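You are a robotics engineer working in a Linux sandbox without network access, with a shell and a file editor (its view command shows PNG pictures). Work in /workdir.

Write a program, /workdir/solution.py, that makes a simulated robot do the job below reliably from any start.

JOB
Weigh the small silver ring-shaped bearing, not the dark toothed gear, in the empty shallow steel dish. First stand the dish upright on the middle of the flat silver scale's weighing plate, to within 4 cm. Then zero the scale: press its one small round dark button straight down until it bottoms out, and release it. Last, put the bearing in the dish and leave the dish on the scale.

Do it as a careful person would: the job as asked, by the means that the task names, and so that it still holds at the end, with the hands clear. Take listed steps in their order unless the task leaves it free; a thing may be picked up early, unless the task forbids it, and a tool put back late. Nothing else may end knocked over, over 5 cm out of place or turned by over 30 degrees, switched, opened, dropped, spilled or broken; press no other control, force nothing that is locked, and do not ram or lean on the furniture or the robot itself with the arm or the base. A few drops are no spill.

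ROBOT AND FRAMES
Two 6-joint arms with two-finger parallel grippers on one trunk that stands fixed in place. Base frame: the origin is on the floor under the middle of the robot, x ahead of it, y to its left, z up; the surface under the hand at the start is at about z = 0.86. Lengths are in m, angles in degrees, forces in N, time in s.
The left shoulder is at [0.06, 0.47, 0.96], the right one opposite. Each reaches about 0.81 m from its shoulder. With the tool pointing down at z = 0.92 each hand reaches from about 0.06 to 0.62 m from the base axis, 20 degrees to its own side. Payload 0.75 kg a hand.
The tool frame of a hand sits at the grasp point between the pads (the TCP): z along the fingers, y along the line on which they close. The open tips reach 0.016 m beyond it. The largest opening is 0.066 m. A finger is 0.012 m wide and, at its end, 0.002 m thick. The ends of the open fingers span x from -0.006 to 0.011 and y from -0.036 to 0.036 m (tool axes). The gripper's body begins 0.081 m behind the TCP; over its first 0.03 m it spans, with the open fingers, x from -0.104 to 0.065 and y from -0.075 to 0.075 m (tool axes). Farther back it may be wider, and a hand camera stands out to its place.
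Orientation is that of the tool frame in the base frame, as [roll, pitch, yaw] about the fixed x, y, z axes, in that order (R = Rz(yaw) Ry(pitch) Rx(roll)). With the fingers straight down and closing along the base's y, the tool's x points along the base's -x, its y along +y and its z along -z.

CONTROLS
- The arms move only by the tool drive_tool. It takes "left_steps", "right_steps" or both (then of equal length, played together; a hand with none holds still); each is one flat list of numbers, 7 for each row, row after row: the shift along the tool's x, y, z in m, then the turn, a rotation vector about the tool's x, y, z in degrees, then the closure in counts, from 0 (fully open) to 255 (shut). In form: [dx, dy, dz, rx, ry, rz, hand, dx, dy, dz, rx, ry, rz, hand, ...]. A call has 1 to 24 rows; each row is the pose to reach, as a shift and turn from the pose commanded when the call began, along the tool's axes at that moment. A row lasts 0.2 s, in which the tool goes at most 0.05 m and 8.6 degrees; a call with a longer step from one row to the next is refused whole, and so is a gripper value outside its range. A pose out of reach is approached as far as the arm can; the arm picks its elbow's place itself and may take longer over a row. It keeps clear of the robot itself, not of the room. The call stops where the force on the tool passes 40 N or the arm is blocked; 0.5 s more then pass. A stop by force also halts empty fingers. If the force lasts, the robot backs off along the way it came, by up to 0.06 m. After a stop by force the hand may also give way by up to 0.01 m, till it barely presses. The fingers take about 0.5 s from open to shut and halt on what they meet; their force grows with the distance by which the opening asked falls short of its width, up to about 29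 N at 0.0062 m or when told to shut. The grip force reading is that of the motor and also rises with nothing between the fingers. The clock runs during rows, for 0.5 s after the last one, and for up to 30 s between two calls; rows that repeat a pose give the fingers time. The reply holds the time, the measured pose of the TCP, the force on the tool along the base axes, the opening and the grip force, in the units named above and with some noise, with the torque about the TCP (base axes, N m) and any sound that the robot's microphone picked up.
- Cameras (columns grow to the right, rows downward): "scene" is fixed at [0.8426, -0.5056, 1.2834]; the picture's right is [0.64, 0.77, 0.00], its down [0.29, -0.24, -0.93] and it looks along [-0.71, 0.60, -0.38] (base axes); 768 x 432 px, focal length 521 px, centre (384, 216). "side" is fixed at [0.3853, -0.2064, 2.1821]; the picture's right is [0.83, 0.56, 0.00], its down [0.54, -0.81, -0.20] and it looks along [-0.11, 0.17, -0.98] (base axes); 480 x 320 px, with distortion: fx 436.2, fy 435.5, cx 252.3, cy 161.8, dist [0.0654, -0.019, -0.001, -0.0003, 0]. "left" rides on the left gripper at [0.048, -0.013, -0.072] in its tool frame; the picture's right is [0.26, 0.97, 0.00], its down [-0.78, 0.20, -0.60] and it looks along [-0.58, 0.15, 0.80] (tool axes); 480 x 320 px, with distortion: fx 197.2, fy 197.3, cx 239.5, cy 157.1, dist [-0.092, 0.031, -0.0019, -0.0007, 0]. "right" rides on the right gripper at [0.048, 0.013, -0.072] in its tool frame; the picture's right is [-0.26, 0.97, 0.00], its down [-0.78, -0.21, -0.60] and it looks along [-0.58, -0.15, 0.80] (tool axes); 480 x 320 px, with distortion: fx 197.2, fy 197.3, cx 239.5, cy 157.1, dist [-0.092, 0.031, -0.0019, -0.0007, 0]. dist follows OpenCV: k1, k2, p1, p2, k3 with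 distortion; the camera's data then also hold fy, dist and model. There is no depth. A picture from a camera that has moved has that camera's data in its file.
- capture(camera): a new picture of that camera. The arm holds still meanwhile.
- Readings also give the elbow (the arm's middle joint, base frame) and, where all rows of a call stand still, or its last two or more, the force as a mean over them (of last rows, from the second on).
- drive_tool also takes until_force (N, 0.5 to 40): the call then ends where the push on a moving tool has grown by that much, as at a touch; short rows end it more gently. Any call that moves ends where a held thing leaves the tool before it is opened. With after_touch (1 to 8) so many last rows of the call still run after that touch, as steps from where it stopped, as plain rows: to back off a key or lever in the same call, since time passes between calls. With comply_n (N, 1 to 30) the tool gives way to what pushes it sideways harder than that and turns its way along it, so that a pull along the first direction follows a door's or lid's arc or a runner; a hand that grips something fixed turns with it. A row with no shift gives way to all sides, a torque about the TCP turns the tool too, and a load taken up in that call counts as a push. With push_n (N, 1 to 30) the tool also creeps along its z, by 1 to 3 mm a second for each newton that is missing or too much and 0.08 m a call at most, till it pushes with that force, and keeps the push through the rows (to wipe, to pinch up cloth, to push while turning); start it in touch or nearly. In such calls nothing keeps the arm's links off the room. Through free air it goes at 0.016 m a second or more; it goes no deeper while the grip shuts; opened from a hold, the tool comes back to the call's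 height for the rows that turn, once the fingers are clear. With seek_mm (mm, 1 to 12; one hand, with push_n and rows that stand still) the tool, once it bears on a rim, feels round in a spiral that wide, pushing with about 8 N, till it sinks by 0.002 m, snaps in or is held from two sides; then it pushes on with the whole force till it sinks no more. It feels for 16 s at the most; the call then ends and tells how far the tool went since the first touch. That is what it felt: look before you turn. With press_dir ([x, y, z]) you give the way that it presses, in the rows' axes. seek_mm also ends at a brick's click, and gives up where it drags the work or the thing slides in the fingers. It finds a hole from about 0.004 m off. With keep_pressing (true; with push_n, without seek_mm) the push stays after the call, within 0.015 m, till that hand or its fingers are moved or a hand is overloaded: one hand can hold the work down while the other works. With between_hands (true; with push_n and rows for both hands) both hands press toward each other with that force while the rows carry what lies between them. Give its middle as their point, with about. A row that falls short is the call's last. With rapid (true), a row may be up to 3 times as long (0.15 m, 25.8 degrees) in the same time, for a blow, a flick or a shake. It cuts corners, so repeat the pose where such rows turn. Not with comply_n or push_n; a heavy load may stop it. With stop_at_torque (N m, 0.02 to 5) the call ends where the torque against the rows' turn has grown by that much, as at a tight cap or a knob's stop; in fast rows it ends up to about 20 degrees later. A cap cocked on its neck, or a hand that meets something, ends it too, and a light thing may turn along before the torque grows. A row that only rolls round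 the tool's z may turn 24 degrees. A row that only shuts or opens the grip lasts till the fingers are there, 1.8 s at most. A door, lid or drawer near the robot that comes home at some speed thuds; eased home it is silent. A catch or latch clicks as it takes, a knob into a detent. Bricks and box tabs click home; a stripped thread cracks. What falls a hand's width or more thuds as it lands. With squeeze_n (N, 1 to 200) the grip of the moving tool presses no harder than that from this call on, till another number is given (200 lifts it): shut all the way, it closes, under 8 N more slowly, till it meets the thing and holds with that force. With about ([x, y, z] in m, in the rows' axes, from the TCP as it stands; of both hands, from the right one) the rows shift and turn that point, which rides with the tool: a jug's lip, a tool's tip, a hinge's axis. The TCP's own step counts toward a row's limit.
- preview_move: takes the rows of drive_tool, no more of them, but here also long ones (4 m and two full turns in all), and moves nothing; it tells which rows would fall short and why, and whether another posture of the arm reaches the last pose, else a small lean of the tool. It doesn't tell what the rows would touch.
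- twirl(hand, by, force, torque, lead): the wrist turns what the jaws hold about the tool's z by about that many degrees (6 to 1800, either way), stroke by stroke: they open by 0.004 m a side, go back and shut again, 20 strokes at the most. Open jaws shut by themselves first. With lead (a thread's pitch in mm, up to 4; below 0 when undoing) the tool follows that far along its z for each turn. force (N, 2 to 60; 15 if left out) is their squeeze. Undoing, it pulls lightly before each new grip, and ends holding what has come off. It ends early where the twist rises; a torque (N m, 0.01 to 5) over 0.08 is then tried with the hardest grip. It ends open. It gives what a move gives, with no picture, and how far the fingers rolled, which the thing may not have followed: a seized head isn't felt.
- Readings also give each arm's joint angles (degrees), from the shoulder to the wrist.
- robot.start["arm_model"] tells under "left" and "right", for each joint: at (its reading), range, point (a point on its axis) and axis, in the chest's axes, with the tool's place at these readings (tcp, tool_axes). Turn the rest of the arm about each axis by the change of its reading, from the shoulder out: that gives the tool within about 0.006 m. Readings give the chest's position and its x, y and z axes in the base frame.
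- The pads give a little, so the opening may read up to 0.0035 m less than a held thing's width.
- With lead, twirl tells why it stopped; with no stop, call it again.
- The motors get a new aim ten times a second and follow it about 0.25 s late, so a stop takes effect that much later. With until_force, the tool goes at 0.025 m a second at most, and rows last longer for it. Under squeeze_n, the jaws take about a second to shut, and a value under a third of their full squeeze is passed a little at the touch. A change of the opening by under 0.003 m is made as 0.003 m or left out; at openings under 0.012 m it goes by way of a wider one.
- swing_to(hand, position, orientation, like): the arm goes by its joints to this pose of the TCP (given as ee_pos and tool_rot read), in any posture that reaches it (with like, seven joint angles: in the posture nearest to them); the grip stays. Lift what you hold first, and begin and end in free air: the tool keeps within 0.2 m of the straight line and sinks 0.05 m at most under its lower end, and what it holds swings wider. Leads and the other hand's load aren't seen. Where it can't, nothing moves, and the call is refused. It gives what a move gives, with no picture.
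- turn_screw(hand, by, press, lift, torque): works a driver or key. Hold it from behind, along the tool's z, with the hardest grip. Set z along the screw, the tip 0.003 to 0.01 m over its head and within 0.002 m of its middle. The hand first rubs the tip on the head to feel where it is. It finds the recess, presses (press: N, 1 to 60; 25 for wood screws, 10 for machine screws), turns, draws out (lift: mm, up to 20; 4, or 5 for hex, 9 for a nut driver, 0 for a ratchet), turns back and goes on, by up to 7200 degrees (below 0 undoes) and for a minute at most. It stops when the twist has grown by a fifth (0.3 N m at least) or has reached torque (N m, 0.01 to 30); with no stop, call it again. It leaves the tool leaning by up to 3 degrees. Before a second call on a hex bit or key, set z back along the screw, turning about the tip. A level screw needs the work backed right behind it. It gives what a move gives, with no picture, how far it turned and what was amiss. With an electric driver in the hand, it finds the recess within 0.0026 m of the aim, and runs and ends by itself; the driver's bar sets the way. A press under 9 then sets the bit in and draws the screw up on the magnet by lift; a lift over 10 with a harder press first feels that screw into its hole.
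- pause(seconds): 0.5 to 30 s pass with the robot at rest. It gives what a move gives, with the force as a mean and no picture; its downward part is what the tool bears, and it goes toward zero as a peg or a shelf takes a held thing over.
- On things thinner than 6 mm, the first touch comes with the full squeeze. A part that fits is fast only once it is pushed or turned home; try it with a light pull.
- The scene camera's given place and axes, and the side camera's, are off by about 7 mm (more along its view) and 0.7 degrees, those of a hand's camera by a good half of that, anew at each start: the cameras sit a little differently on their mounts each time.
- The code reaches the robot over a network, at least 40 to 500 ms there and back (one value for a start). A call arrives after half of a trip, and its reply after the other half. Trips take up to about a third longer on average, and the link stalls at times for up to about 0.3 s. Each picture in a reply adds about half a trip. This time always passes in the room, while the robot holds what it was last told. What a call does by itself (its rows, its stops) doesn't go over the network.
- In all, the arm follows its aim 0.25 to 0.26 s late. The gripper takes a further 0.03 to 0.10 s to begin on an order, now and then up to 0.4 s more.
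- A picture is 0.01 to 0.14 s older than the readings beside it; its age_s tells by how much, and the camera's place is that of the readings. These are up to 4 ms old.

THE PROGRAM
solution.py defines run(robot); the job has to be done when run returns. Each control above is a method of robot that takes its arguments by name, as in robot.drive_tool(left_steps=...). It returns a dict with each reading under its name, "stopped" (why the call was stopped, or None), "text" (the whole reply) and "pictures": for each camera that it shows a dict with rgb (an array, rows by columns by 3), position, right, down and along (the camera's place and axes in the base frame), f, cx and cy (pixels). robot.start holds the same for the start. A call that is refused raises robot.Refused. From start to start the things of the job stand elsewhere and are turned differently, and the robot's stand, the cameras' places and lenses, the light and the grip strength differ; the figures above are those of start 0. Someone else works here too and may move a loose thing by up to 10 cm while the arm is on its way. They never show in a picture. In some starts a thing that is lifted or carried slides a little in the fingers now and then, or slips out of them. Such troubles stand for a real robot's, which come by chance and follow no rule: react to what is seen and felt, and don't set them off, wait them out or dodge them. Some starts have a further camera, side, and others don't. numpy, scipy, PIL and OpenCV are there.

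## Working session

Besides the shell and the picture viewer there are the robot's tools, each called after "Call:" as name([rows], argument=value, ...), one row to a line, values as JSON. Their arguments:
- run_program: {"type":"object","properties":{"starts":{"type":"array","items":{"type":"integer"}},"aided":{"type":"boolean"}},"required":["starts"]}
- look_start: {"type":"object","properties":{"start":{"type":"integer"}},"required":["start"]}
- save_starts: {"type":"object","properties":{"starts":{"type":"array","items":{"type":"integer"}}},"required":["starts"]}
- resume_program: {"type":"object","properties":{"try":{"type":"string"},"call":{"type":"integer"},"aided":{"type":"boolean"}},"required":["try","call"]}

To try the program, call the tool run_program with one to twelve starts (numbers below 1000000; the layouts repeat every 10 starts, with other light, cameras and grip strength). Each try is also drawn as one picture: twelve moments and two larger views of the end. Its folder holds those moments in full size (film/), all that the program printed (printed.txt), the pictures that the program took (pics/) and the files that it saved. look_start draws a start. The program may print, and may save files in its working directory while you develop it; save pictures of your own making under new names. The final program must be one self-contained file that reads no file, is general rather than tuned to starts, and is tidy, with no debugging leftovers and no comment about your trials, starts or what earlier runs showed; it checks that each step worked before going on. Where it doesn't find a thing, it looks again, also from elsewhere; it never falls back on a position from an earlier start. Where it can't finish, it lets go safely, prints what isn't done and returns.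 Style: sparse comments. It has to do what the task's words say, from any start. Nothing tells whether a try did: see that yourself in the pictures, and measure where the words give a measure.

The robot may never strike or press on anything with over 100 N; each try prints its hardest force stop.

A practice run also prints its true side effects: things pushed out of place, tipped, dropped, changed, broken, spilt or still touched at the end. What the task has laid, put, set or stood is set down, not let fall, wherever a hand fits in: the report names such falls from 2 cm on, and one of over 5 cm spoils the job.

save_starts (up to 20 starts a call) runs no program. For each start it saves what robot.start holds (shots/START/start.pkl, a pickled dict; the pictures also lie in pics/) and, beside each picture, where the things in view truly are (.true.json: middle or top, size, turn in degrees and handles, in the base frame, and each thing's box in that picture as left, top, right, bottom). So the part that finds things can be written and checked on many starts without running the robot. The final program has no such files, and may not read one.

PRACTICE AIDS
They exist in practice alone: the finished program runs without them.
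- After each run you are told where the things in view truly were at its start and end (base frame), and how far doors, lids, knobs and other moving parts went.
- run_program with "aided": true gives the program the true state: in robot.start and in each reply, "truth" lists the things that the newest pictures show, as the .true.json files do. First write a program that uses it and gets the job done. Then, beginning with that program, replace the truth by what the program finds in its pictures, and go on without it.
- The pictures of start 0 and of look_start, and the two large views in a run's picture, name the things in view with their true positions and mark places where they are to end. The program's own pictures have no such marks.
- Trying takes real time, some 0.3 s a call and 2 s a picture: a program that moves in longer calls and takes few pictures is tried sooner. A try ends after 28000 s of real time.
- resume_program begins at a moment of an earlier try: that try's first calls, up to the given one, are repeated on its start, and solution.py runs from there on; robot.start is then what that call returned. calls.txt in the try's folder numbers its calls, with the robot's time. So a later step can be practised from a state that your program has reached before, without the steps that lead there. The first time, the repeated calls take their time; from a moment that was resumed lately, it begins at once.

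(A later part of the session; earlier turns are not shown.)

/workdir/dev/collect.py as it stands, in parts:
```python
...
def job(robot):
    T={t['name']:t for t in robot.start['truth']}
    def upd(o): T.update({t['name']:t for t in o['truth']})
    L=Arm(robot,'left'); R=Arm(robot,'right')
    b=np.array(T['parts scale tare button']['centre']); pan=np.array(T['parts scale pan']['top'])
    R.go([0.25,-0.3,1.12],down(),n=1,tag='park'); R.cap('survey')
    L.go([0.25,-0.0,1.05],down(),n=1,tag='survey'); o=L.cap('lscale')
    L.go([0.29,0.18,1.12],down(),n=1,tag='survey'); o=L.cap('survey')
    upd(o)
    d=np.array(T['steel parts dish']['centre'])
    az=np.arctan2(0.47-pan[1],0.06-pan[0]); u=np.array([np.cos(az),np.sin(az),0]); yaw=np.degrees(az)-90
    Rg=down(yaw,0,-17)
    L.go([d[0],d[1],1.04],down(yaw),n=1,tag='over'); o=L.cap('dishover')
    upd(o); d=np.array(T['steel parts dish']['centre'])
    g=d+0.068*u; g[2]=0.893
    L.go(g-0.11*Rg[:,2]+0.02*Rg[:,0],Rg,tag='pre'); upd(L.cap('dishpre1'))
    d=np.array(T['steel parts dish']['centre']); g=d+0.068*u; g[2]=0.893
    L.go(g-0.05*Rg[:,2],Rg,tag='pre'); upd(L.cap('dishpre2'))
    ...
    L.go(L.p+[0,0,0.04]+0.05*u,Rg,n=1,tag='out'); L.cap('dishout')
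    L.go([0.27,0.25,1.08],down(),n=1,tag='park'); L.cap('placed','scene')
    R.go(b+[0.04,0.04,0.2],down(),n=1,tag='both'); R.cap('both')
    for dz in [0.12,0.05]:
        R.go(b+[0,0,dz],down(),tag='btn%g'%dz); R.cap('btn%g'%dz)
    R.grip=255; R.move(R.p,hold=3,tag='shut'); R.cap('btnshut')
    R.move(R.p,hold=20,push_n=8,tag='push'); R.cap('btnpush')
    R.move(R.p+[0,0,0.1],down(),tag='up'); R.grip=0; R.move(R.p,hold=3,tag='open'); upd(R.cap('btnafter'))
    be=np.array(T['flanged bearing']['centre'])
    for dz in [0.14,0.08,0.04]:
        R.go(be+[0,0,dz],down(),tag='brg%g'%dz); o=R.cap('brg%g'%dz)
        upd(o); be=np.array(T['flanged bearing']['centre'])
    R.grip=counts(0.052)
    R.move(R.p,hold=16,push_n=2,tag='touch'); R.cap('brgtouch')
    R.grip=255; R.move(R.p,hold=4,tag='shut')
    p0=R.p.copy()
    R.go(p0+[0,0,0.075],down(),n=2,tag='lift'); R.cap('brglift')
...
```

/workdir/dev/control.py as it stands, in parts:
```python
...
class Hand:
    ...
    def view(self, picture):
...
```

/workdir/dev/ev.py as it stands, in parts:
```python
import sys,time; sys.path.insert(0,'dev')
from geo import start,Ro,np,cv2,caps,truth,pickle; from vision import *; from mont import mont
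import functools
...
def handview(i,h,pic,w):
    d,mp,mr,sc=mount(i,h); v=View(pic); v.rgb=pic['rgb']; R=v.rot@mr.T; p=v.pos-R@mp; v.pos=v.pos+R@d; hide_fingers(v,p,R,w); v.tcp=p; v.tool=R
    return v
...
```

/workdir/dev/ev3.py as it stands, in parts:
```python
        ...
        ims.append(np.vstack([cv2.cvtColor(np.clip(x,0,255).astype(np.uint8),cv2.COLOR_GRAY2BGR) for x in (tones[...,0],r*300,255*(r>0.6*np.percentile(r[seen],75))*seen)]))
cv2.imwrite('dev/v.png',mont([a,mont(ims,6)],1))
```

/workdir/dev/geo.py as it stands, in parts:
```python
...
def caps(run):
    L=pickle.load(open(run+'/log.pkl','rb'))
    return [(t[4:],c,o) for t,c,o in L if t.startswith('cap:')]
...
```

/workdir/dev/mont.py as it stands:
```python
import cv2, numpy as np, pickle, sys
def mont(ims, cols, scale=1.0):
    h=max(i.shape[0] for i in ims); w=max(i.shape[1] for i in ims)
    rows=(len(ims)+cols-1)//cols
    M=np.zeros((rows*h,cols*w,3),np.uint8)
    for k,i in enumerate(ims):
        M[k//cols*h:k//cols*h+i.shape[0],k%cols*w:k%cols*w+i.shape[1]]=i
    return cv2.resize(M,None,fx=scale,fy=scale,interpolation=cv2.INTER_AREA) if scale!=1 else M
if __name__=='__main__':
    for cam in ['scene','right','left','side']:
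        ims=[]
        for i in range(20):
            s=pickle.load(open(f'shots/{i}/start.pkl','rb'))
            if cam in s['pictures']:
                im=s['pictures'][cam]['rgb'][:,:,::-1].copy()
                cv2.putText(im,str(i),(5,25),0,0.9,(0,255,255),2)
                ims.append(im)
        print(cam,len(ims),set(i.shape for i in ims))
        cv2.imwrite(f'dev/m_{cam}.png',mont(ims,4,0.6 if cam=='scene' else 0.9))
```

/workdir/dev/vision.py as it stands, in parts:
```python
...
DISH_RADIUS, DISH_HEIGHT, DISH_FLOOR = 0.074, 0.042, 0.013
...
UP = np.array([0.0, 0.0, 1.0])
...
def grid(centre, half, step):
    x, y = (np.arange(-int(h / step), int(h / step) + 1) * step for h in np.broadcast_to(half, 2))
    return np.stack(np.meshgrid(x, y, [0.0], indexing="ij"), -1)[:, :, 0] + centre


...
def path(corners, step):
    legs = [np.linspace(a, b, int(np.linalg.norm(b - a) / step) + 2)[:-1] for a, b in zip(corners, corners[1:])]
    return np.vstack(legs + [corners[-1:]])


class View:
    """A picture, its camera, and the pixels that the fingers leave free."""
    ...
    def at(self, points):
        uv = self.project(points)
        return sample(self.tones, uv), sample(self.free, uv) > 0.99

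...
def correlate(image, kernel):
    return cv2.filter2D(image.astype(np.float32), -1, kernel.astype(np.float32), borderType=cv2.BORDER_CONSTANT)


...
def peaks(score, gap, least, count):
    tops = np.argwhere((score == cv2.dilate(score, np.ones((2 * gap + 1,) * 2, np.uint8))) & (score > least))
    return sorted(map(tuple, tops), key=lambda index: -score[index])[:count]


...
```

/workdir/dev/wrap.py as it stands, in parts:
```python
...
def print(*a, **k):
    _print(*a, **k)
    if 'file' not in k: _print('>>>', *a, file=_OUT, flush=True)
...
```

```bash
cd /workdir; cut -c1-200 runs/005_start5/out.txt | sed 's/  */ /g'
```

```text
 fit_fingers (array([-0.0006, -0.0008, -0.0028]), np.float64(0.9880952380952381))
 fit_fingers (array([-0.0039, 0.0022, -0.0059]), np.float64(0.9523809523809524))
 find scale ('0.76', array([ 0.2877, -0.1451, 0.8798]), array([0.96, 0.76, 0.98]), array([1., 1., 1.]), array([ 0.2, 0.4, -1. ])) 
 find scale ('0.97', array([ 0.283 , -0.1547, 0.8767]), array([1. , 0.97, 0.75]), array([1., 1., 1.]), array([ 1.7, -0.1, -0.5])) 
 find scale ('0.64', array([ 0.3146, -0.1238, 0.8723]), array([0.79, 0.64, 0.82]), array([1. , 1. , 0.61]), array([0.5, 1. , 2.5])) 
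 find scale None 
 find dish ('0.99', array([0.3657, 0.1634, 0.9113]), array([0.99]), array([1.]), array([-0.2, 0.6, -0. ])) 
 find dish ('0.95', array([0.3476, 0.1614, 0.9039]), array([0.97]), array([1.]), array([ 0.2, -0.2, -0. ])) 
 find dish ('1.44', array([0.3562, 0.1792, 0.9134]), array([1.]), array([0.82]), array([ 2.3, -2.3, 0. ])) 
 find dish None 
 find bearing ('0.70', array([ 0.3097, -0.2858, 0.8694]), array([0.93, 1. ]), array([1., 1.]), array([-0.2, 1.9, 0. ])) 
 find bearing None 
 find bearing None 
 find bearing ('0.85', array([ 0.3218, -0.3187, 0.8738]), array([1., 1.]), array([1., 1.]), array([-0.5, -0.2, -0. ])) 
locate/look_from/park/travel/move/drive l t5.6 cmd [ 13.7 230.2 -5.7] p [0.2645 0.318 1.0956] f [ 9.1 -8. 4.7] w 0.066 
locate/look_from/travel/move/drive r t7.2 cmd [ 38.8 126. 8.6] p [ 0.3051 -0.1117 1.08 ] f [ -9.5 -14.7 -8.1] w 0.066 
locate/look_from/look CAPTURE 0 right
 find scale ('0.98', array([ 0.3005, -0.1775, 0.8757]), array([1. , 0.98, 0.98]), array([1. , 1. , 0.88]), array([-4.3, -1.9, -0.1])) ('err', array([ 16.5, -22.5, -2.3]))
 count_digits 1
locate/look_from/park/travel/move/drive r t9.6 cmd [ 40.1 -208.6 -15.9] p [ 0.2657 -0.3143 1.0927] f [7.9 9.8 6.9] w 0.066 
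locate/look_from/travel/move/drive l t11.4 cmd [ -95. -138.8 26.2] p [0.3567 0.1824 1.0727] f [-11.3 12.2 -8.5] w 0.066 
locate/look_from/look CAPTURE 1 left
 find dish ('1.48', array([0.3577, 0.1808, 0.9 ]), array([1.]), array([0.82]), array([ 2.1, -1.5, -0. ])) ('err', array([12.7, 20.8, -2. ]))
place_dish/locate/look_from/travel/move/drive l t14.0 cmd [ 66.2 -236.7 10.5] p [ 0.2911 -0.0519 1.0636] f [-8.4 22.3 -9.6] w 0.066 
place_dish/locate/look_from/look CAPTURE 2 left
 find scale ('0.79', array([ 0.3002, -0.1411, 0.8736]), array([1. , 0.79, 0.82]), array([1. , 1. , 0.94]), array([ 2.1, -0.4, 2.6])) ('err', array([16.2, 13.9, -4.4]))
place_dish/locate/look_from/travel/move/drive l t16.4 cmd [-72.4 225.9 -52.9] p [0.3637 0.1728 1.0411] f [ 13. -14.3 2.8] w 0.066 
place_dish/locate/look_from/look CAPTURE 3 left
 find dish ('1.45', array([0.356 , 0.1716, 0.901 ]), array([0.99]), array([0.74]), array([ 1.1, -1. , -0. ])) ('err', array([11. , 11.6, -1. ]))
place_dish/move/drive l t18.7 cmd [49.9 67.9 97.7] p [0.3118 0.2465 0.9519] f [10.3 -8.2 0. ] w 0.066 
place_dish/confirm/look CAPTURE 4 left
 find dish ('0.59', array([0.3386, 0.1795, 0.9054]), array([0.61]), array([0.49]), array([-1.7, 0.5, -0. ])) ('err', array([-6.4, 19.5, 3.4]))
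place_dish/open_to/drive l t20.4 cmd [0. 0. 0.] p [0.312 0.2469 0.9519] f [ 7.3 -8.9 0.8] w 0.046 
place_dish/lower/drive l t21.4 cmd [ 7. 9.1 10. ] p [0.3038 0.2499 0.9394] f [10.9 -6.5 0.5] w 0.046 
place_dish/lower/drive l t22.4 cmd [3.2 2.1 9.9] p [0.3027 0.2475 0.9351] f [ 3.9 -1.8 5.4] w 0.046 
place_dish/lower/drive l t23.4 cmd [ 1.7 2.4 10. ] p [0.3017 0.2463 0.928 ] f [-0.1 -0.3 6.8] w 0.046 
place_dish/lower/drive l t24.4 cmd [ 0.5 1.3 10. ] p [0.3029 0.2454 0.9178] f [ 1.3 -0.6 6.9] w 0.046 
place_dish/lower/drive l t25.4 cmd [ 0.9 -0. 10. ] p [0.3034 0.2427 0.9071] f [1.1 0. 6.2] w 0.046 
place_dish/lower/drive l t26.4 cmd [ 0.1 -0.5 6.5] p [0.3046 0.2416 0.9013] f [1.7 0.4 6.7] w 0.046 
place_dish/lower/drive l t27.4 cmd [ 0.3 -0.6 4. ] p [0.3045 0.2394 0.8962] f [-1.8 2.4 6.7] w 0.046 
place_dish/lower/drive l t28.4 cmd [-0.6 -0.4 4. ] p [0.3056 0.2384 0.8935] f [-0.9 2.1 6.1] w 0.046 
place_dish/grasp/open_to/drive l t30.0 cmd [0. 0. 0.] p [0.308 0.2349 0.8972] f [-0.3 0.1 8.7] w 0.0024 
place_dish/move/drive l t31.6 cmd [ -0.9 -9.7 -36.9] p [0.3022 0.2422 0.9164] f [ 1. -1.9 -13.7] w 0.0022 
place_dish/move/drive l t33.0 cmd [ -1.7 -13.6 -16.1] p [0.3077 0.235 0.9336] f [ 3. -2.6 -10.1] w 0.0022 
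place_dish/carry/move/drive l t34.6 cmd [ 21.2 -62. 17.5] p [0.3254 0.1687 0.945 ] f [-8.1 10.1 -5.5] w 0.0022 
place_dish/carry/move/drive l t36.2 cmd [ 23.1 -57.4 28. ] p [0.3387 0.1034 0.9353] f [-8.3 12.7 -5.3] w 0.0022 
place_dish/carry/move/drive l t37.8 cmd [ 20.8 -62.7 17.4] p [0.3574 0.037 0.9351] f [-10.5 16.5 -6.3] w 0.0022 
place_dish/carry/move/drive l t39.4 cmd [ 23.2 -61.2 15.8] p [ 0.3706 -0.0297 0.9339] f [-13. 23. -7.5] w 0.0022 
place_dish/lower/drive l t40.4 cmd [-0.1 3.1 9.5] p [ 0.3713 -0.0312 0.9289] f [ 1.3 -1.8 3.1] w 0.0022 
place_dish/lower/drive l t41.4 cmd [-0.3 3. 4.9] p [ 0.3709 -0.0305 0.9217] f [ 1.8 -3.7 2.9] w 0.0022 
place_dish/lower/drive l t42.4 cmd [-0.3 2. 3.6] p [ 0.3703 -0.0304 0.9157] f [ 6.5 -11.7 6.9] w 0.0024 
place_dish/lower/drive l t43.4 cmd [-0.7 1.8 3.7] p [ 0.3699 -0.0305 0.9148] f [ 7.6 -15.7 9.1] w 0.0024 
place_dish/lower/drive l t44.4 cmd [-1. 1.8 3.7] p [ 0.37 -0.0306 0.9148] f [ 5.2 -10.2 9.9] w 0.0024 
place_dish/lower/drive l t45.4 cmd [-0.1 -1.2 -4.2] p [ 0.37 -0.0306 0.9149] f [-3.9 4. 0.5] w 0.0022 
place_dish/release/open_to/drive l t47.0 cmd [0. 0. 0.] p [ 0.3703 -0.0299 0.9147] f [-0.2 1.7 0.7] w 0.0462 
place_dish/release/move/drive l t48.6 cmd [ -1.3 1.8 -49.9] p [ 0.3615 -0.0151 0.9419] f [ 5.8 -8.7 -4.6] w 0.0462 
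let_go/let_go/release/open_to/drive l t50.2 cmd [0. 0. 0.] p [ 0.3615 -0.0146 0.9424] f [ 4.5 -8.5 -4.9] w 0.0622 
let_go/let_go/release/move/drive l t51.8 cmd [ -1.3 -0.1 -50. ] p [ 0.355 -0.0039 0.9887] f [ 0.4 -0.4 -8.1] w 0.0622 
let_go/let_go/open_to/drive l t53.2 cmd [0. 0. 0.] p [ 0.355 -0.0042 0.9895] f [ 2.5 -5.7 -5.5] w 0.066 
locate/look_from/park/travel/move/drive l t56.2 cmd [ -94.7 284.3 -186.5] p [0.2654 0.3203 1.113 ] f [ 8.6 -7.2 5.2] w 0.066 
locate/look_from/travel/move/drive r t58.4 cmd [-53.9 212.8 0.6] p [ 0.32 -0.1081 1.0811] f [-11.7 -19.7 -12.8] w 0.066 
locate/look_from/look CAPTURE 5 right
 find scale ('0.98', array([ 0.2934, -0.161 , 0.8728]), array([1. , 0.98, 0.8 ]), array([1. , 1. , 0.83]), array([ 0.4, -0.2, -0.4])) ('err', array([ 9.4, -6. , -5.2]))
 count_digits 3
 find dish ('0.63', array([ 0.4122, -0.1092, 0.9026]), array([0.77]), array([0.85]), array([-1.1, -2.9, -0. ])) ('err', array([ 15.2, -13.2, -17.4]))
press_button/move/drive r t60.3 cmd [ 29.7 -45.2 112.1] p [ 0.2945 -0.1586 0.9636] f [10.3 16.4 3.1] w 0.066 
press_button/confirm/look CAPTURE 6 right
 find scale ('0.81', array([ 0.2934, -0.1638, 0.8715]), array([1. , 0.81, 0.78]), array([1. , 1. , 0.73]), array([ 0.2, -0.4, 1.6])) ('err', array([ 9.4, -8.8, -6.5]))
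press_button/move/drive r t61.6 cmd [-0.8 -3. 39.5] p [ 0.2965 -0.1659 0.931 ] f [ 6.8 10.9 3.1] w 0.066 
press_button/confirm/look CAPTURE 7 right
 find scale ('0.80', array([ 0.2928, -0.1633, 0.872 ]), array([1. , 0.8 , 0.78]), array([1. , 0.97, 0.64]), array([ 0.2, -0.4, 2.1])) ('err', array([ 8.8, -8.3, -6. ]))
press_button/open_to/drive r t63.6 cmd [0. 0. 0.] p [ 0.2976 -0.1663 0.9306] f [5.5 9.5 1.3] w 0.0 
press_button/lower/drive r t64.6 cmd [1.7 2.3 9.8] p [ 0.298 -0.1639 0.9296] f [2.4 1.4 6.3] w 0.0 
press_button/lower/drive r t65.6 cmd [2. 0.6 9.9] p [ 0.2958 -0.1641 0.9188] f [2.2 1.6 7. ] w 0.0 
press_button/lower/drive r t66.6 cmd [0.3 1. 9.7] p [ 0.2964 -0.1635 0.9099] f [2.7 3.3 6. ] w 0.0 
press_button/lower/drive r t67.6 cmd [0.5 0.3 4. ] p [ 0.2961 -0.1635 0.9052] f [2.7 2.9 7.7] w 0.0 
press_button/lower/drive r t68.6 cmd [0.2 0.3 4. ] p [ 0.2966 -0.1629 0.9008] f [2.5 3.1 6.9] w 0.0 
press_button/drive r t72.4 cmd [0. 0. 0.] p [ 0.2968 -0.1625 0.8924] f [ 1.3 0.7 11.5] w 0.0 ['heard: click']
press_button/move/drive r t74.0 cmd [ -1.7 -4.5 -59.8] p [ 0.294 -0.1665 0.9331] f [-0.9 -2. -9.9] w 0.0 
let_go/let_go/release/open_to/drive r t75.6 cmd [0. 0. 0.] p [ 0.294 -0.1655 0.9364] f [-0.8 -1.6 -6.9] w 0.0457 
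let_go/let_go/release/move/drive r t77.2 cmd [ -2.4 -2.2 -49.9] p [ 0.2954 -0.1636 0.9833] f [-1.2 -2. -9.8] w 0.0457 
let_go/let_go/open_to/drive r t78.8 cmd [0. 0. 0.] p [ 0.2956 -0.1634 0.9854] f [ 3.1 4.3 -3.7] w 0.0657 
locate/look_from/travel/move/drive r t80.2 cmd [-20.7 38.4 -91. ] p [ 0.3158 -0.1201 1.0849] f [-11.8 -17.9 -13.1] w 0.0657 
locate/look_from/look CAPTURE 8 right
 find scale ('1.00', array([ 0.2931, -0.1633, 0.8726]), array([1. , 1. , 0.81]), array([1. , 1. , 0.83]), array([-0.3, -0.1, -0.2])) ('err', array([ 9.1, -8.3, -5.4]))
 count_digits 1
 find dish ('0.55', array([ 0.414 , -0.1086, 0.9001]), array([0.71]), array([0.83]), array([-0.9, -2.5, -0. ])) ('err', array([ 17. , -12.6, -19.9]))
locate/look_from/travel/move/drive r t82.5 cmd [ 1.3 -196.1 73.8] p [ 0.3246 -0.313 1.0141] f [12.7 9.4 5. ] w 0.0657 
locate/look_from/look CAPTURE 9 right
 find bearing ('0.85', array([ 0.3133, -0.3041, 0.8672]), array([1., 1.]), array([1., 1.]), array([-0. , 0.2, -0. ])) ('err', array([ 1.3, -10.1, -1.8]))
 clear_yaw 0.0
take_bearing/move/drive r t84.1 cmd [10.5 13.6 69.9] p [ 0.3169 -0.3059 0.9521] f [2.3 0.4 8.1] w 0.0657 
take_bearing/confirm/look CAPTURE 10 right
 find bearing ('0.88', array([ 0.315 , -0.3024, 0.8671]), array([1., 1.]), array([1., 1.]), array([-0.2, 0.3, 0. ])) ('err', array([ 3. , -8.4, -1.9]))
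take_bearing/move/drive r t85.5 cmd [ 1. 6.2 43.7] p [ 0.3178 -0.3022 0.9081] f [2.1 1.7 7.4] w 0.0657 
take_bearing/confirm/look CAPTURE 11 right
 find bearing ('0.88', array([ 0.3159, -0.3016, 0.8674]), array([1., 1.]), array([1., 1.]), array([-0.2, 0.6, -0. ])) ('err', array([ 3.9, -7.6, -1.6]))
take_bearing/open_to/drive r t87.2 cmd [0. 0. 0.] p [ 0.317 -0.3017 0.9073] f [4. 2.2 6.4] w 0.0457 
take_bearing/lower/drive r t88.2 cmd [-1.3 1. 10. ] p [ 0.319 -0.3004 0.8988] f [1.2 2.6 7.3] w 0.0457 
take_bearing/lower/drive r t89.2 cmd [ 0.1 0.1 10. ] p [ 0.3202 -0.3011 0.8881] f [1.9 3.4 8. ] w 0.0457 
take_bearing/lower/drive r t90.2 cmd [0.8 0.1 5.7] p [ 0.3202 -0.3008 0.8822] f [1.1 2.8 6.6] w 0.0457 
take_bearing/lower/drive r t91.2 cmd [ 0.8 -0.2 4. ] p [ 0.3189 -0.3017 0.8784] f [2. 3.2 7.6] w 0.0457 
take_bearing/lower/drive r t92.2 cmd [-0.2 0.4 4. ] p [ 0.32 -0.3021 0.8755] f [ 1.7 0.9 13.5] w 0.0457 
take_bearing/lower/drive r t93.2 cmd [0.7 0.7 3.9] p [ 0.3201 -0.3019 0.8755] f [-0.7 -1. 19.3] w 0.046 
take_bearing/lower/drive r t94.2 cmd [0.8 0.6 3.9] p [ 0.3203 -0.3018 0.8755] f [-3. -0.9 34.1] w 0.0465 
take_bearing/lower/drive r t95.2 cmd [-0.1 -0.5 -5.2] p [ 0.3201 -0.3019 0.8755] f [-1.5 -0.5 17.2] w 0.046 
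take_bearing/confirm/look CAPTURE 12 right
 find bearing ('0.89', array([ 0.3163, -0.301 , 0.8677]), array([1., 1.]), array([1., 1.]), array([-0. , 1.2, -0. ])) ('err', array([ 4.3, -7. , -1.3]))
take_bearing/grasp/open_to/drive r t97.0 cmd [0. 0. 0.] p [ 0.3199 -0.3047 0.8756] f [-7.4 -8.7 15.7] w 0.0281 
put_bearing/move/drive r t98.8 cmd [ -1.3 -5.5 -62.3] p [ 0.3136 -0.306 0.9209] f [ -0.7 -0.8 -10.7] w 0.0281 
put_bearing/move/drive r t100.0 cmd [ -6.7 -0.2 -17.1] p [ 0.3185 -0.303 0.938 ] f [ -1.4 -0.6 -10. ] w 0.0281 
put_bearing/carry/move/drive r t101.3 cmd [-24.8 48.5 -1.7] p [ 0.345 -0.2561 0.9483] f [-10.3 -10.7 -5. ] w 0.0281 
put_bearing/carry/move/drive r t102.8 cmd [-22.3 50.9 8.4] p [ 0.3675 -0.206 0.9371] f [-11.9 -12.1 -5. ] w 0.0281 
put_bearing/carry/move/drive r t104.2 cmd [-25. 48.7 -3.9] p [ 0.3939 -0.1563 0.9368] f [-13.5 -14.8 -4.8] w 0.0281 
put_bearing/carry/move/drive r t105.5 cmd [-23.4 47.6 -3.9] p [ 0.4182 -0.1098 0.9386] f [-16.6 -20.1 -7. ] w 0.0281 
put_bearing/confirm/look CAPTURE 13 right
 find dish None 
>>> Setback: the dish is not where it was.
let_go/let_go/carry/move/drive r t107.3 cmd [ 24.7 -48.6 2.6] p [ 0.3928 -0.1528 0.9271] f [17. 18.3 1.4] w 0.0281 
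let_go/let_go/carry/move/drive r t108.9 cmd [ 23.3 -55. -8.3] p [ 0.3694 -0.2083 0.9419] f [12.5 12.8 0.6] w 0.0281 
let_go/let_go/carry/move/drive r t110.3 cmd [ 25.1 -47.3 4.6] p [ 0.3463 -0.256 0.9408] f [12.3 11.9 1.1] w 0.0281 
let_go/let_go/carry/move/drive r t111.7 cmd [ 26.5 -48.5 3.7] p [ 0.3183 -0.3046 0.9413] f [11.8 9.7 0.9] w 0.0281 
let_go/let_go/lower/drive r t112.7 cmd [-0.5 0.5 10. ] p [ 0.3191 -0.3052 0.9359] f [6.1 6.6 4.2] w 0.0281 
let_go/let_go/lower/drive r t113.7 cmd [ 0.1 0.9 10. ] p [ 0.3198 -0.3053 0.9289] f [-0.9 1. 5. ] w 0.0281 
let_go/let_go/lower/drive r t114.7 cmd [0.6 1. 9.9] p [ 0.3212 -0.3053 0.9195] f [2.9 0.9 6.7] w 0.0281 
let_go/let_go/lower/drive r t115.7 cmd [1.4 1.2 9.9] p [ 0.3193 -0.3054 0.9105] f [3.2 0.6 8. ] w 0.0281 
let_go/let_go/lower/drive r t116.7 cmd [0. 1.3 9.9] p [ 0.3199 -0.3038 0.9 ] f [1.8 1.2 7. ] w 0.0281 
let_go/let_go/lower/drive r t117.7 cmd [ 0.3 0.3 10. ] p [ 0.3207 -0.3032 0.8903] f [1.9 2.7 6.9] w 0.0281 
let_go/let_go/lower/drive r t118.7 cmd [ 0.8 -0.4 6.7] p [ 0.32 -0.3044 0.8847] f [2.4 2.8 7.5] w 0.0281 
let_go/let_go/lower/drive r t119.7 cmd [0.2 0.1 4. ] p [ 0.3208 -0.305 0.8797] f [2.2 2.8 6.8] w 0.0281 
let_go/let_go/lower/drive r t120.7 cmd [0.8 0.5 3.9] p [ 0.3202 -0.3054 0.8758] f [2.1 1.5 6.5] w 0.0281 
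let_go/let_go/lower/drive r t121.7 cmd [0.3 0.8 3.9] p [ 0.3204 -0.3055 0.8755] f [ 0.2 -1.7 20.6] w 0.0281 
let_go/let_go/lower/drive r t122.7 cmd [0.5 0.9 3.9] p [ 0.3206 -0.3056 0.8755] f [ 0.1 -1. 35.8] w 0.0281 
let_go/let_go/lower/drive r t123.7 cmd [-0.1 -0.5 -4.9] p [ 0.3204 -0.3055 0.8755] f [-2.5 -2.2 20.2] w 0.0281 
let_go/let_go/release/open_to/drive r t125.3 cmd [0. 0. 0.] p [ 0.3203 -0.3004 0.8757] f [-4.2 0.7 11.3] w 0.0454 
let_go/let_go/release/move/drive r t126.9 cmd [ -0.7 -5.1 -49.7] p [ 0.3136 -0.3081 0.9087] f [ -0.7 -0.8 -10.8] w 0.046 
let_go/let_go/open_to/drive r t128.5 cmd [0. 0. 0.] p [ 0.3141 -0.3074 0.9095] f [-0.8 -2.1 -9.2] w 0.066 
locate/look_from/travel/move/drive r t129.9 cmd [ -1.7 -7.7 -76.1] p [ 0.3158 -0.3076 0.986 ] f [-1. -0.1 -9.8] w 0.066 
locate/look_from/travel/move/drive r t131.9 cmd [ -6. 184.3 -99.2] p [ 0.315 -0.1193 1.0803] f [-11. -17.9 -11.9] w 0.066 
locate/look_from/look CAPTURE 14 right
 find scale ('0.82', array([ 0.2931, -0.1621, 0.873 ]), array([1. , 0.97, 0.61]), array([1. , 1. , 0.79]), array([-0.2, -0. , -0.1])) ('err', array([ 9.1, -7.1, -5. ]))
 count_digits 1
 find dish ('0.80', array([ 0.3995, -0.1328, 0.9148]), array([0.87]), array([0.92]), array([ 2.2, -0.8, 0. ])) ('err', array([10.5, -8.8, -5.2]))
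locate/look_from/travel/move/drive r t133.6 cmd [-95.3 4.1 17.1] p [ 0.41 -0.1138 1.0693] f [-20.8 -21.2 -14.5] w 0.066 
locate/look_from/look CAPTURE 15 right
 find bearing None 
locate/guesses CAPTURE 16 scene
 find bearing ('0.62', array([ 0.3097, -0.2904, 0.8691]), array([0.97, 0.92]), array([1., 1.]), array([-0.4, 1.7, 0. ])) ('err', array([-3.3, 7.6, 0.1]))
locate/look_from/travel/move/drive r t136.5 cmd [ 101.5 -175.6 50.5] p [ 0.3155 -0.2876 1.01 ] f [12.6 11.3 4.9] w 0.066 
locate/look_from/look CAPTURE 17 right
 find bearing ('0.86', array([ 0.3164, -0.3075, 0.8665]), array([1., 1.]), array([1., 1.]), array([-0.1, 0. , -0. ])) ('err', array([ 3.4, -9.5, -2.5]))
 clear_yaw 0.0
take_bearing/move/drive r t138.2 cmd [ -1.7 -15. 69. ] p [ 0.3197 -0.3088 0.9523] f [2.4 2.6 7.3] w 0.066 
take_bearing/confirm/look CAPTURE 18 right
 find bearing ('0.89', array([ 0.3155, -0.3065, 0.8671]), array([1., 1.]), array([1., 1.]), array([ 0.1, 0.5, -0. ])) ('err', array([ 2.5, -8.5, -1.9]))
take_bearing/move/drive r t139.5 cmd [ 3.2 5. 44. ] p [ 0.3205 -0.3074 0.908 ] f [3. 0.5 7.1] w 0.066 
take_bearing/confirm/look CAPTURE 19 right
 find bearing ('0.90', array([ 0.3161, -0.3058, 0.8677]), array([1., 1.]), array([1., 1.]), array([-0.2, 0.7, -0. ])) ('err', array([ 3.1, -7.8, -1.3]))
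take_bearing/open_to/drive r t141.3 cmd [0. 0. 0.] p [ 0.32 -0.3075 0.907 ] f [0.7 0.4 7. ] w 0.046 
take_bearing/lower/drive r t142.3 cmd [0.7 2. 9.8] p [ 0.3197 -0.3066 0.8975] f [3.2 1.3 7.1] w 0.046 
take_bearing/lower/drive r t143.3 cmd [0.5 1.4 9.9] p [ 0.32 -0.3057 0.8885] f [3.2 1.4 7.4] w 0.046 
take_bearing/lower/drive r t144.3 cmd [0.6 0.4 5.7] p [ 0.3188 -0.3046 0.8823] f [2.3 1.3 7.3] w 0.046 
take_bearing/lower/drive r t145.3 cmd [-0.3 -0.5 4.1] p [ 0.319 -0.3057 0.8782] f [1.5 2.4 7.1] w 0.046 
take_bearing/lower/drive r t146.3 cmd [-0.1 0.2 4. ] p [ 0.3197 -0.3057 0.8756] f [ 0.7 3.3 14.2] w 0.046 
take_bearing/lower/drive r t147.3 cmd [0.3 0.2 4. ] p [ 0.3198 -0.3057 0.8757] f [-3.9 -1.4 24.2] w 0.046 
take_bearing/lower/drive r t148.3 cmd [0.4 0.3 4. ] p [ 0.32 -0.3055 0.8756] f [-2.3 2.2 36.9] w 0.0466 
take_bearing/lower/drive r t149.3 cmd [-0.1 -0.5 -5.2] p [ 0.3198 -0.3056 0.8756] f [-2.9 1.2 19.2] w 0.0462 
take_bearing/confirm/look CAPTURE 20 right
 find bearing ('0.89', array([ 0.3172, -0.3053, 0.8676]), array([1., 1.]), array([1., 1.]), array([-0.1, 1. , 0. ])) ('err', array([ 4.2, -7.3, -1.4]))
take_bearing/grasp/open_to/drive r t151.0 cmd [0. 0. 0.] p [ 0.32 -0.3068 0.8757] f [-7.1 -3.8 14.2] w 0.0278 
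put_bearing/move/drive r t153.0 cmd [ -2.1 -7.3 -76.8] p [ 0.3151 -0.3104 0.9354] f [ -0.1 -0.7 -10.8] w 0.0278 
put_bearing/move/drive r t154.2 cmd [ -5.4 1.9 -17.6] p [ 0.3203 -0.3062 0.9528] f [ -1.4 0.6 -11. ] w 0.0278 
put_bearing/carry/move/drive r t155.8 cmd [-27.8 57.6 -2. ] p [ 0.3499 -0.2501 0.9615] f [-11.4 -10.6 -5.7] w 0.0278 
put_bearing/carry/move/drive r t157.4 cmd [-24.8 60. 6.4] p [ 0.3751 -0.1907 0.9548] f [-12.2 -12.8 -5.5] w 0.0278 
put_bearing/carry/move/drive r t159.0 cmd [-27.6 57.9 -1.8] p [ 0.4027 -0.1328 0.9507] f [-15.3 -17.2 -5.9] w 0.0278 
put_bearing/confirm/look CAPTURE 21 right
 find dish ('0.38', array([ 0.3954, -0.1243, 0.9228]), array([0.73]), array([0.37]), array([-2. , 3.9, -0. ])) ('err', array([ 6.4, -0.3, 2.8]))
put_bearing/lower/drive r t160.2 cmd [3.3 6.6 9.4] p [ 0.3997 -0.1266 0.9435] f [-4.2 -5.4 2.5] w 0.0278 
put_bearing/lower/drive r t161.2 cmd [0.9 2.4 9.8] p [ 0.4006 -0.1232 0.9362] f [3.8 4.2 7. ] w 0.0278 
put_bearing/lower/drive r t162.2 cmd [ 1.7 -0. 10. ] p [ 0.3998 -0.1234 0.9253] f [5. 3.7 7.2] w 0.0278 
put_bearing/lower/drive r t163.2 cmd [ 1.1 0.1 10. ] p [ 0.3987 -0.1243 0.9158] f [4.3 4.6 5.4] w 0.0278 
put_bearing/lower/drive r t164.2 cmd [0.2 0.4 5.9] p [ 0.3985 -0.1247 0.9092] f [-0.2 -1.3 4.1] w 0.0278 
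put_bearing/lower/drive r t165.2 cmd [-0.1 0.7 4. ] p [ 0.3995 -0.1235 0.9065] f [4.8 4.7 9.6] w 0.0278 
put_bearing/lower/drive r t166.2 cmd [ 0.7 -0.2 4. ] p [ 0.3998 -0.1236 0.9066] f [10.1 9.3 16.8] w 0.0278 
put_bearing/lower/drive r t167.2 cmd [ 0.9 -0.2 4. ] p [ 0.3998 -0.1236 0.9067] f [ 9.7 9.2 19.6] w 0.0278 
put_bearing/lower/drive r t168.2 cmd [-0.2 -0.4 -5.3] p [ 0.3997 -0.1235 0.9067] f [ 0.3 -3.2 8.4] w 0.0278 
put_bearing/release/open_to/drive r t169.8 cmd [0. 0. 0.] p [ 0.3978 -0.1216 0.9069] f [1.4 2.2 8.8] w 0.0454 
put_bearing/release/move/drive r t171.4 cmd [ -1.2 -4.6 -49.8] p [ 0.395 -0.1277 0.9297] f [-2.2 -1.5 -9.4] w 0.0457 
put_bearing/release/move/drive r t172.6 cmd [ -3.3 3.3 -27.5] p [ 0.3989 -0.122 0.9562] f [-0.6 -2.9 -9.2] w 0.0457 
let_go/let_go/release/open_to/drive r t174.2 cmd [0. 0. 0.] p [ 0.3988 -0.1216 0.9582] f [-2. -3.1 -8.8] w 0.0618 
let_go/let_go/release/move/drive r t175.8 cmd [ -3.2 -2.5 -49.8] p [ 0.3987 -0.1207 1.0064] f [ -2. -4.2 -10.2] w 0.0618 
let_go/let_go/open_to/drive r t177.4 cmd [0. 0. 0.] p [ 0.3983 -0.1202 1.0106] f [ 0.9 0.9 -5.5] w 0.0658 
locate/look_from/travel/move/drive r t178.8 cmd [ 77.2 1.2 -69. ] p [ 0.3194 -0.1134 1.0774] f [ 8.8 11.7 1.9] w 0.0658 
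locate/look_from/look CAPTURE 22 right
 find scale ('0.82', array([ 0.2929, -0.1612, 0.8726]), array([1. , 0.97, 0.61]), array([1. , 1. , 0.79]), array([ 0., -0., -0.])) ('err', array([ 8.9, -6.2, -5.4]))
 count_digits 2
 find dish ('0.78', array([ 0.3979, -0.1366, 0.9144]), array([0.86]), array([1.]), array([ 2.5, -1.5, 0. ])) ('err', array([ 9.9, -9.6, -5.6]))
locate/look_from/travel/move/drive r t180.5 cmd [-77.8 -7.9 46.2] p [ 0.3949 -0.1294 1.0496] f [-16. -16.5 -8.8] w 0.0658 
locate/look_from/look CAPTURE 23 right
 find bearing ('0.77', array([ 0.395 , -0.1266, 0.8981]), array([1., 1.]), array([1., 1.]), array([ 0.1, -0.1, -0. ])) ('err', array([ 5. , -6.6, -2.9]))
>>> digits 2
park/travel/move/drive r t182.9 cmd [ 129.1 -193.4 -41. ] p [ 0.2678 -0.3148 1.091 ] f [ 8.7 10. 6.6] w 0.0658 
>>> Done: the bearing lies in the dish on the zeroed scale.
```

```bash
cd /workdir; cat > dev/logs.py <<'E'
import sys; sys.path.insert(0,'dev')
import pickle, numpy as np, cv2
from vision import *
from mont import mont
np.set_printoptions(precision=4,suppress=True,linewidth=220)
TRUE = dict(scale=('parts scale tare button', -0.001), dish=('steel parts dish', 0.021), bearing=('flanged bearing', 0.005))
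def finds(run):
    """(capture index, where, kind, view, near, half, result, true pos)"""
    n=-1; cap=None
    for e in pickle.load(open(run+'/log.pkl','rb')):
        if e[0]=='cap': n+=1; cap=e
        if e[0]=='find' and cap:
            pic=cap[3]['pictures'][cap[2]]; v=View(pic); v.rgb=pic['rgb']; v.pos,v.rot,v.free=e[2]['pos'],e[2]['rot'],e[2]['free'].astype(np.float32)
            T={t['name']:t for t in cap[3].get('truth',[])}; t=T.get(TRUE[e[1]][0])
            yield n,cap[1],e[1],v,e[2]['near'],e[2]['half'],e[3],(None if t is None else np.array(t['centre'])+TRUE[e[1]][1]*UP)
def draw(v,dbgs,txt='',k=1):
    im=v.rgb[:,:,::-1].copy(); im[v.free==0]=im[v.free==0]*0.7+[40,0,0]
    if k!=1: im=cv2.resize(im,None,fx=k,fy=k,interpolation=cv2.INTER_CUBIC)
    for d in dbgs:
        if d is None: continue
        for uv,g,s in zip(d['uv'],d['good'],d['seen']):
            if s: cv2.circle(im,tuple(int(round((x+.5)*k-.5)) for x in uv),1 if k>1 else 0,(0,255,0) if g else (0,0,255),-1)
    cv2.putText(im,txt,(5,14),0,0.5,(0,255,255),1); return im
if __name__=='__main__':
    want=[int(x) for x in sys.argv[2].split(',')] if len(sys.argv)>2 and sys.argv[2]!='all' else None
    k=float(sys.argv[3]) if len(sys.argv)>3 else 1
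    ims={}
    for n,w,kind,v,near,half,r,t in finds(sys.argv[1]):
        if want is None or n in want: ims.setdefault(n,[v,[],w])[1].append(r and r['dbg'])
    out=[draw(v,d,f'{n} {w[:30]}',k) for n,(v,d,w) in ims.items()]
    if k>1: out=[im[:int(220*k),int(90*k):int(400*k)] for im in out]
    cv2.imwrite('dev/v.png',mont(out,3 if k>1 else 4))
E
python dev/logs.py runs/005_start5 1,3,4,5,13,14,21,22,23 2
```

```text
(no output)
```

View /workdir/dev/v.png

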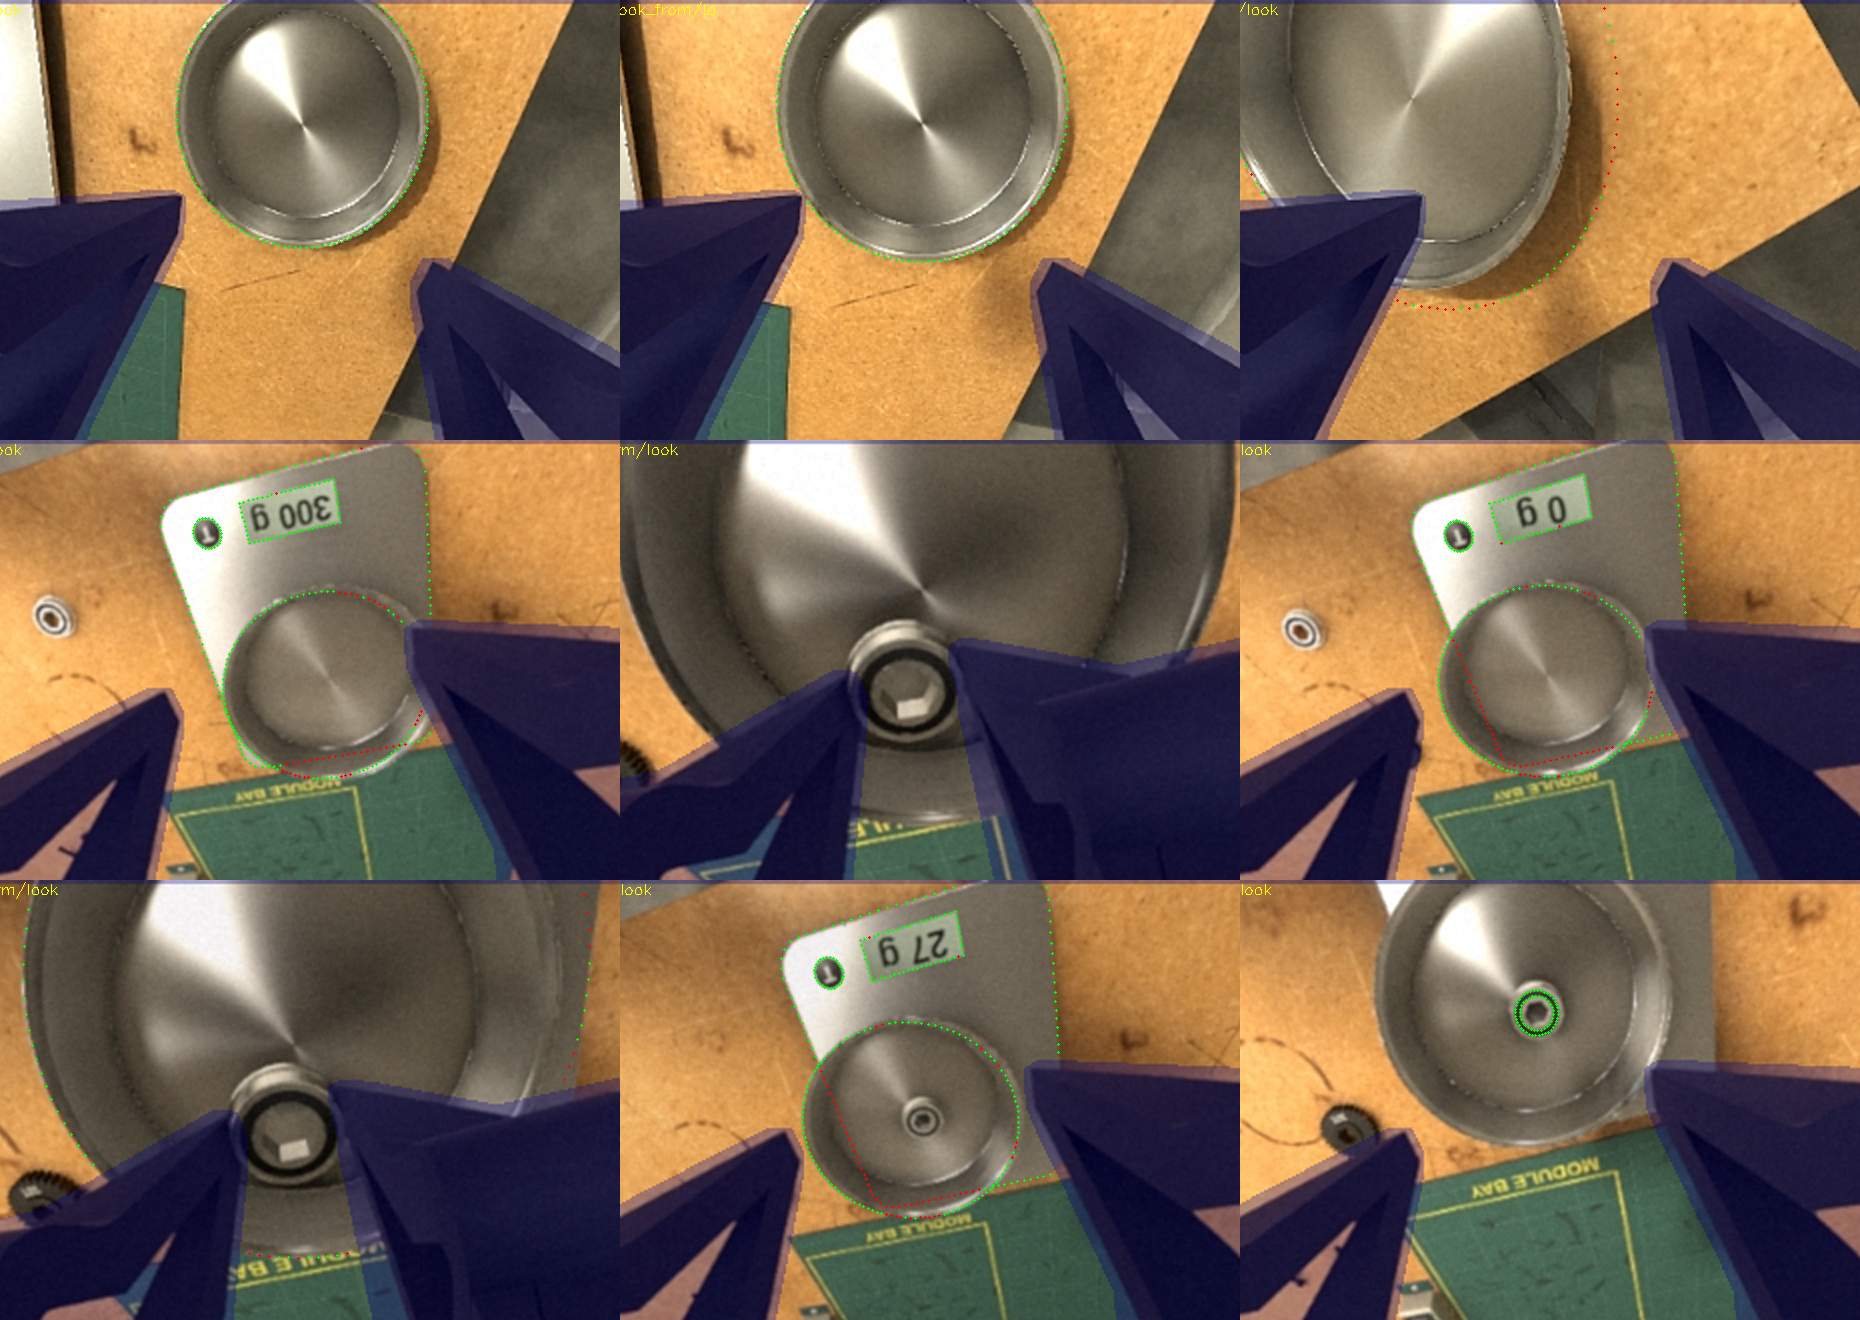

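```bash
cd /workdir; cat > dev/dishset.py <<'E'
import sys; sys.path.insert(0,'dev')
import pickle, glob
from logs import *
import ev
def old():
    out=[]
    for i in (1,2,3,4,5,9):
        for t,h,o in ev.caps(f'runs/004_start{i}'):
            if h=='scene' or t not in('dishover','dishpre1','dishpre2','dishin','dishlift','dishout','both','btn0.12','brgcarry','brgout','final'): continue
            T={x['name']:x for x in o['truth']}
            if 'steel parts dish' not in T: continue
            v=ev.handview(i,h,o['pictures'][h],o['arm'][h+'_grip_width'])
            out.append((f'{i}:{t}',v,np.array(T['steel parts dish']['centre'])+0.021*UP))
    return out
if __name__=='__main__':
    pickle.dump(old(),open('dev/dish_old.pkl','wb'))
E
sed -i 's/^from geo import start,Ro,np,cv2,caps,truth,pickle; from vision import \*/from geo import start,Ro,np,cv2,caps,truth,pickle; from vision import */' dev/ev.py
python dev/dishset.py
cat > dev/hub.py <<'E'
import sys; sys.path.insert(0,'dev')
from logs import *
S=pickle.load(open('dev/dish_old.pkl','rb'))
S+=[(f'n{n}',v,t) for n,w,k,v,near,half,r,t in finds('runs/005_start5') if k=='dish']
def hub(view,near,half,step=0.001):
    points=grid(near-(DISH_HEIGHT-0.003)*UP,half+0.04,step)
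    tones,seen=view.at(points)
    light=cv2.GaussianBlur(np.log(tones[...,0]+10),(0,0),1.5)
    seen=cv2.erode(seen.astype(np.uint8),np.ones((7,7),np.uint8))
    slope=np.gradient(light,axis=0)+1j*np.gradient(light,axis=1)
    field=seen*slope**2/(np.abs(slope)**2+0.005**2)
    spokes=grid(0,0.042,step)@[1,1j,0]; r=np.abs(spokes)
    w=(r>0.003)*(r<0.042)/np.maximum(r,0.008); w/=w.sum()
    way=-np.exp(2j*np.angle(spokes))
    sc=(correlate(field.real,w*way.real)+correlate(field.imag,w*way.imag))/np.maximum(correlate(seen,w),0.6)
    return points,sc,light,seen
ims=[]
for tag,v,t in S:
    P,sc,light,seen=hub(v,t,0.08)
    pk=peaks(sc,10,0.0,2)
    print('%-12s'%tag,'%.2f'%sc[pk[0]],((P[pk[0]]-t)[:2]*1000).round(0),'next %.2f'%sc[pk[1]],end=' | ' if len(ims)%3<2 else '\n')
    a=np.clip((light-3.5)*120,0,255).astype(np.uint8); b=np.clip(sc*400,0,255).astype(np.uint8)
    im=cv2.merge([a,a,np.maximum(a,b)]); cv2.circle(im,pk[0][::-1],3,(0,255,0),1); cv2.putText(im,tag,(2,12),0,0.4,(0,255,255),1); ims.append(im[20:-20,20:-20] if 0 else im)
cv2.imwrite('dev/v.png',mont(ims,11,0.7))
E
python dev/hub.py
```

```text
1:dishover   0.53 [-13.  -6.] next 0.27 | 1:dishpre1   0.36 [ -4. -12.] next 0.33 | 1:dishpre2   0.43 [-63.   7.] next 0.32
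1:dishin     0.41 [-61.   8.] next 0.27 | 1:dishlift   0.46 [-58.  13.] next 0.37 | 1:dishout    0.41 [-61.  21.] next 0.32
1:both       0.42 [-3. -5.] next 0.36 | 1:btn0.12    0.31 [-31. -61.] next 0.28 | 1:brgcarry   0.48 [ 1. -6.] next 0.31
1:brgout     0.55 [-1. -6.] next 0.30 | 1:final      0.46 [-2. -5.] next 0.36 | 2:dishover   0.56 [-2. -9.] next 0.31
2:dishpre1   0.39 [  7. -15.] next 0.33 | 2:dishpre2   0.43 [-60.  15.] next 0.38 | 2:dishin     0.36 [-61.  18.] next 0.24
2:dishlift   0.45 [ 73. -45.] next 0.42 | 2:dishout    0.37 [ 77. -47.] next 0.37 | 2:both       0.33 [-61. -39.] next 0.33
2:btn0.12    0.27 [-35. -57.] next 0.23 | 2:brgcarry   0.45 [ 1. -6.] next 0.28 | 2:brgout     0.42 [-1. -6.] next 0.28
2:final      0.40 [-4. -6.] next 0.37 | 3:dishover   0.52 [ 2. 11.] next 0.37 | 3:dishpre1   0.33 [0. 5.] next 0.33
3:dishpre2   0.39 [-68.  16.] next 0.36 | 3:dishin     0.41 [-64.  13.] next 0.31 | 3:dishlift   0.48 [-59.  21.] next 0.32
3:dishout    0.39 [-61.  25.] next 0.35 | 3:both       0.36 [8. 2.] next 0.35 | 3:btn0.12    0.29 [-21. -54.] next 0.21
3:brgcarry   0.45 [4. 2.] next 0.27 | 3:brgout     0.43 [3. 2.] next 0.29 | 3:final      0.40 [8. 3.] next 0.35
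4:dishover   0.56 [ -4. -15.] next 0.30 | 4:dishpre1   0.40 [  8. -17.] next 0.34 | 4:dishpre2   0.45 [-60.   3.] next 0.34
4:dishin     0.45 [-60.   1.] next 0.35 | 4:dishlift   0.44 [-58.   8.] next 0.37 | 4:dishout    0.48 [-53.   1.] next 0.31
4:both       0.39 [-65. -34.] next 0.38 | 4:btn0.12    0.28 [-26. -70.] next 0.25 | 4:brgcarry   0.41 [0. 1.] next 0.32
4:brgout     0.43 [-3.  2.] next 0.27 | 4:final      0.41 [-5.  0.] next 0.40 | 5:dishover   0.55 [14. 22.] next 0.37
5:dishpre1   0.41 [ 7. 16.] next 0.31 | 5:dishpre2   0.34 [-70.  22.] next 0.31 | 5:dishin     0.40 [-66.  20.] next 0.33
5:dishlift   0.48 [-61.  24.] next 0.37 | 5:dishout    0.32 [ 9. 10.] next 0.32 | 5:both       0.37 [-113.  -40.] next 0.31
5:btn0.12    0.30 [-12. -71.] next 0.29 | 5:brgcarry   0.53 [  9. -14.] next 0.26 | 5:brgout     0.47 [  9. -16.] next 0.36
5:final      0.36 [ 17. -22.] next 0.29 | 9:dishover   0.56 [ 2. -7.] next 0.27 | 9:dishpre1   0.35 [  9. -10.] next 0.29
9:dishpre2   0.40 [-62.  11.] next 0.33 | 9:dishin     0.43 [-63.   9.] next 0.35 | 9:dishlift   0.47 [-59.  18.] next 0.41
9:dishout    0.50 [-56.  15.] next 0.35 | 9:both       0.31 [-115.  -29.] next 0.30 | 9:btn0.12    0.26 [-18. -51.] next 0.26
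9:brgcarry   0.40 [ 6. -1.] next 0.24 | 9:brgout     0.41 [ 6. -2.] next 0.30 | 9:final      0.30 [110. -41.] next 0.29
n1           0.69 [14. 22.] next 0.32 | n3           0.63 [12. 13.] next 0.29 | n4           0.47 [3. 6.] next 0.42
n5           0.37 [11. -7.] next 0.32 | n8           0.32 [92. 47.] next 0.29 | n13          0.44 [ 5. -8.] next 0.34
n14          0.41 [12. -6.] next 0.34 | n21          0.42 [ 6. -7.] next 0.26 | n22          0.33 [100.  31.] next 0.32
```

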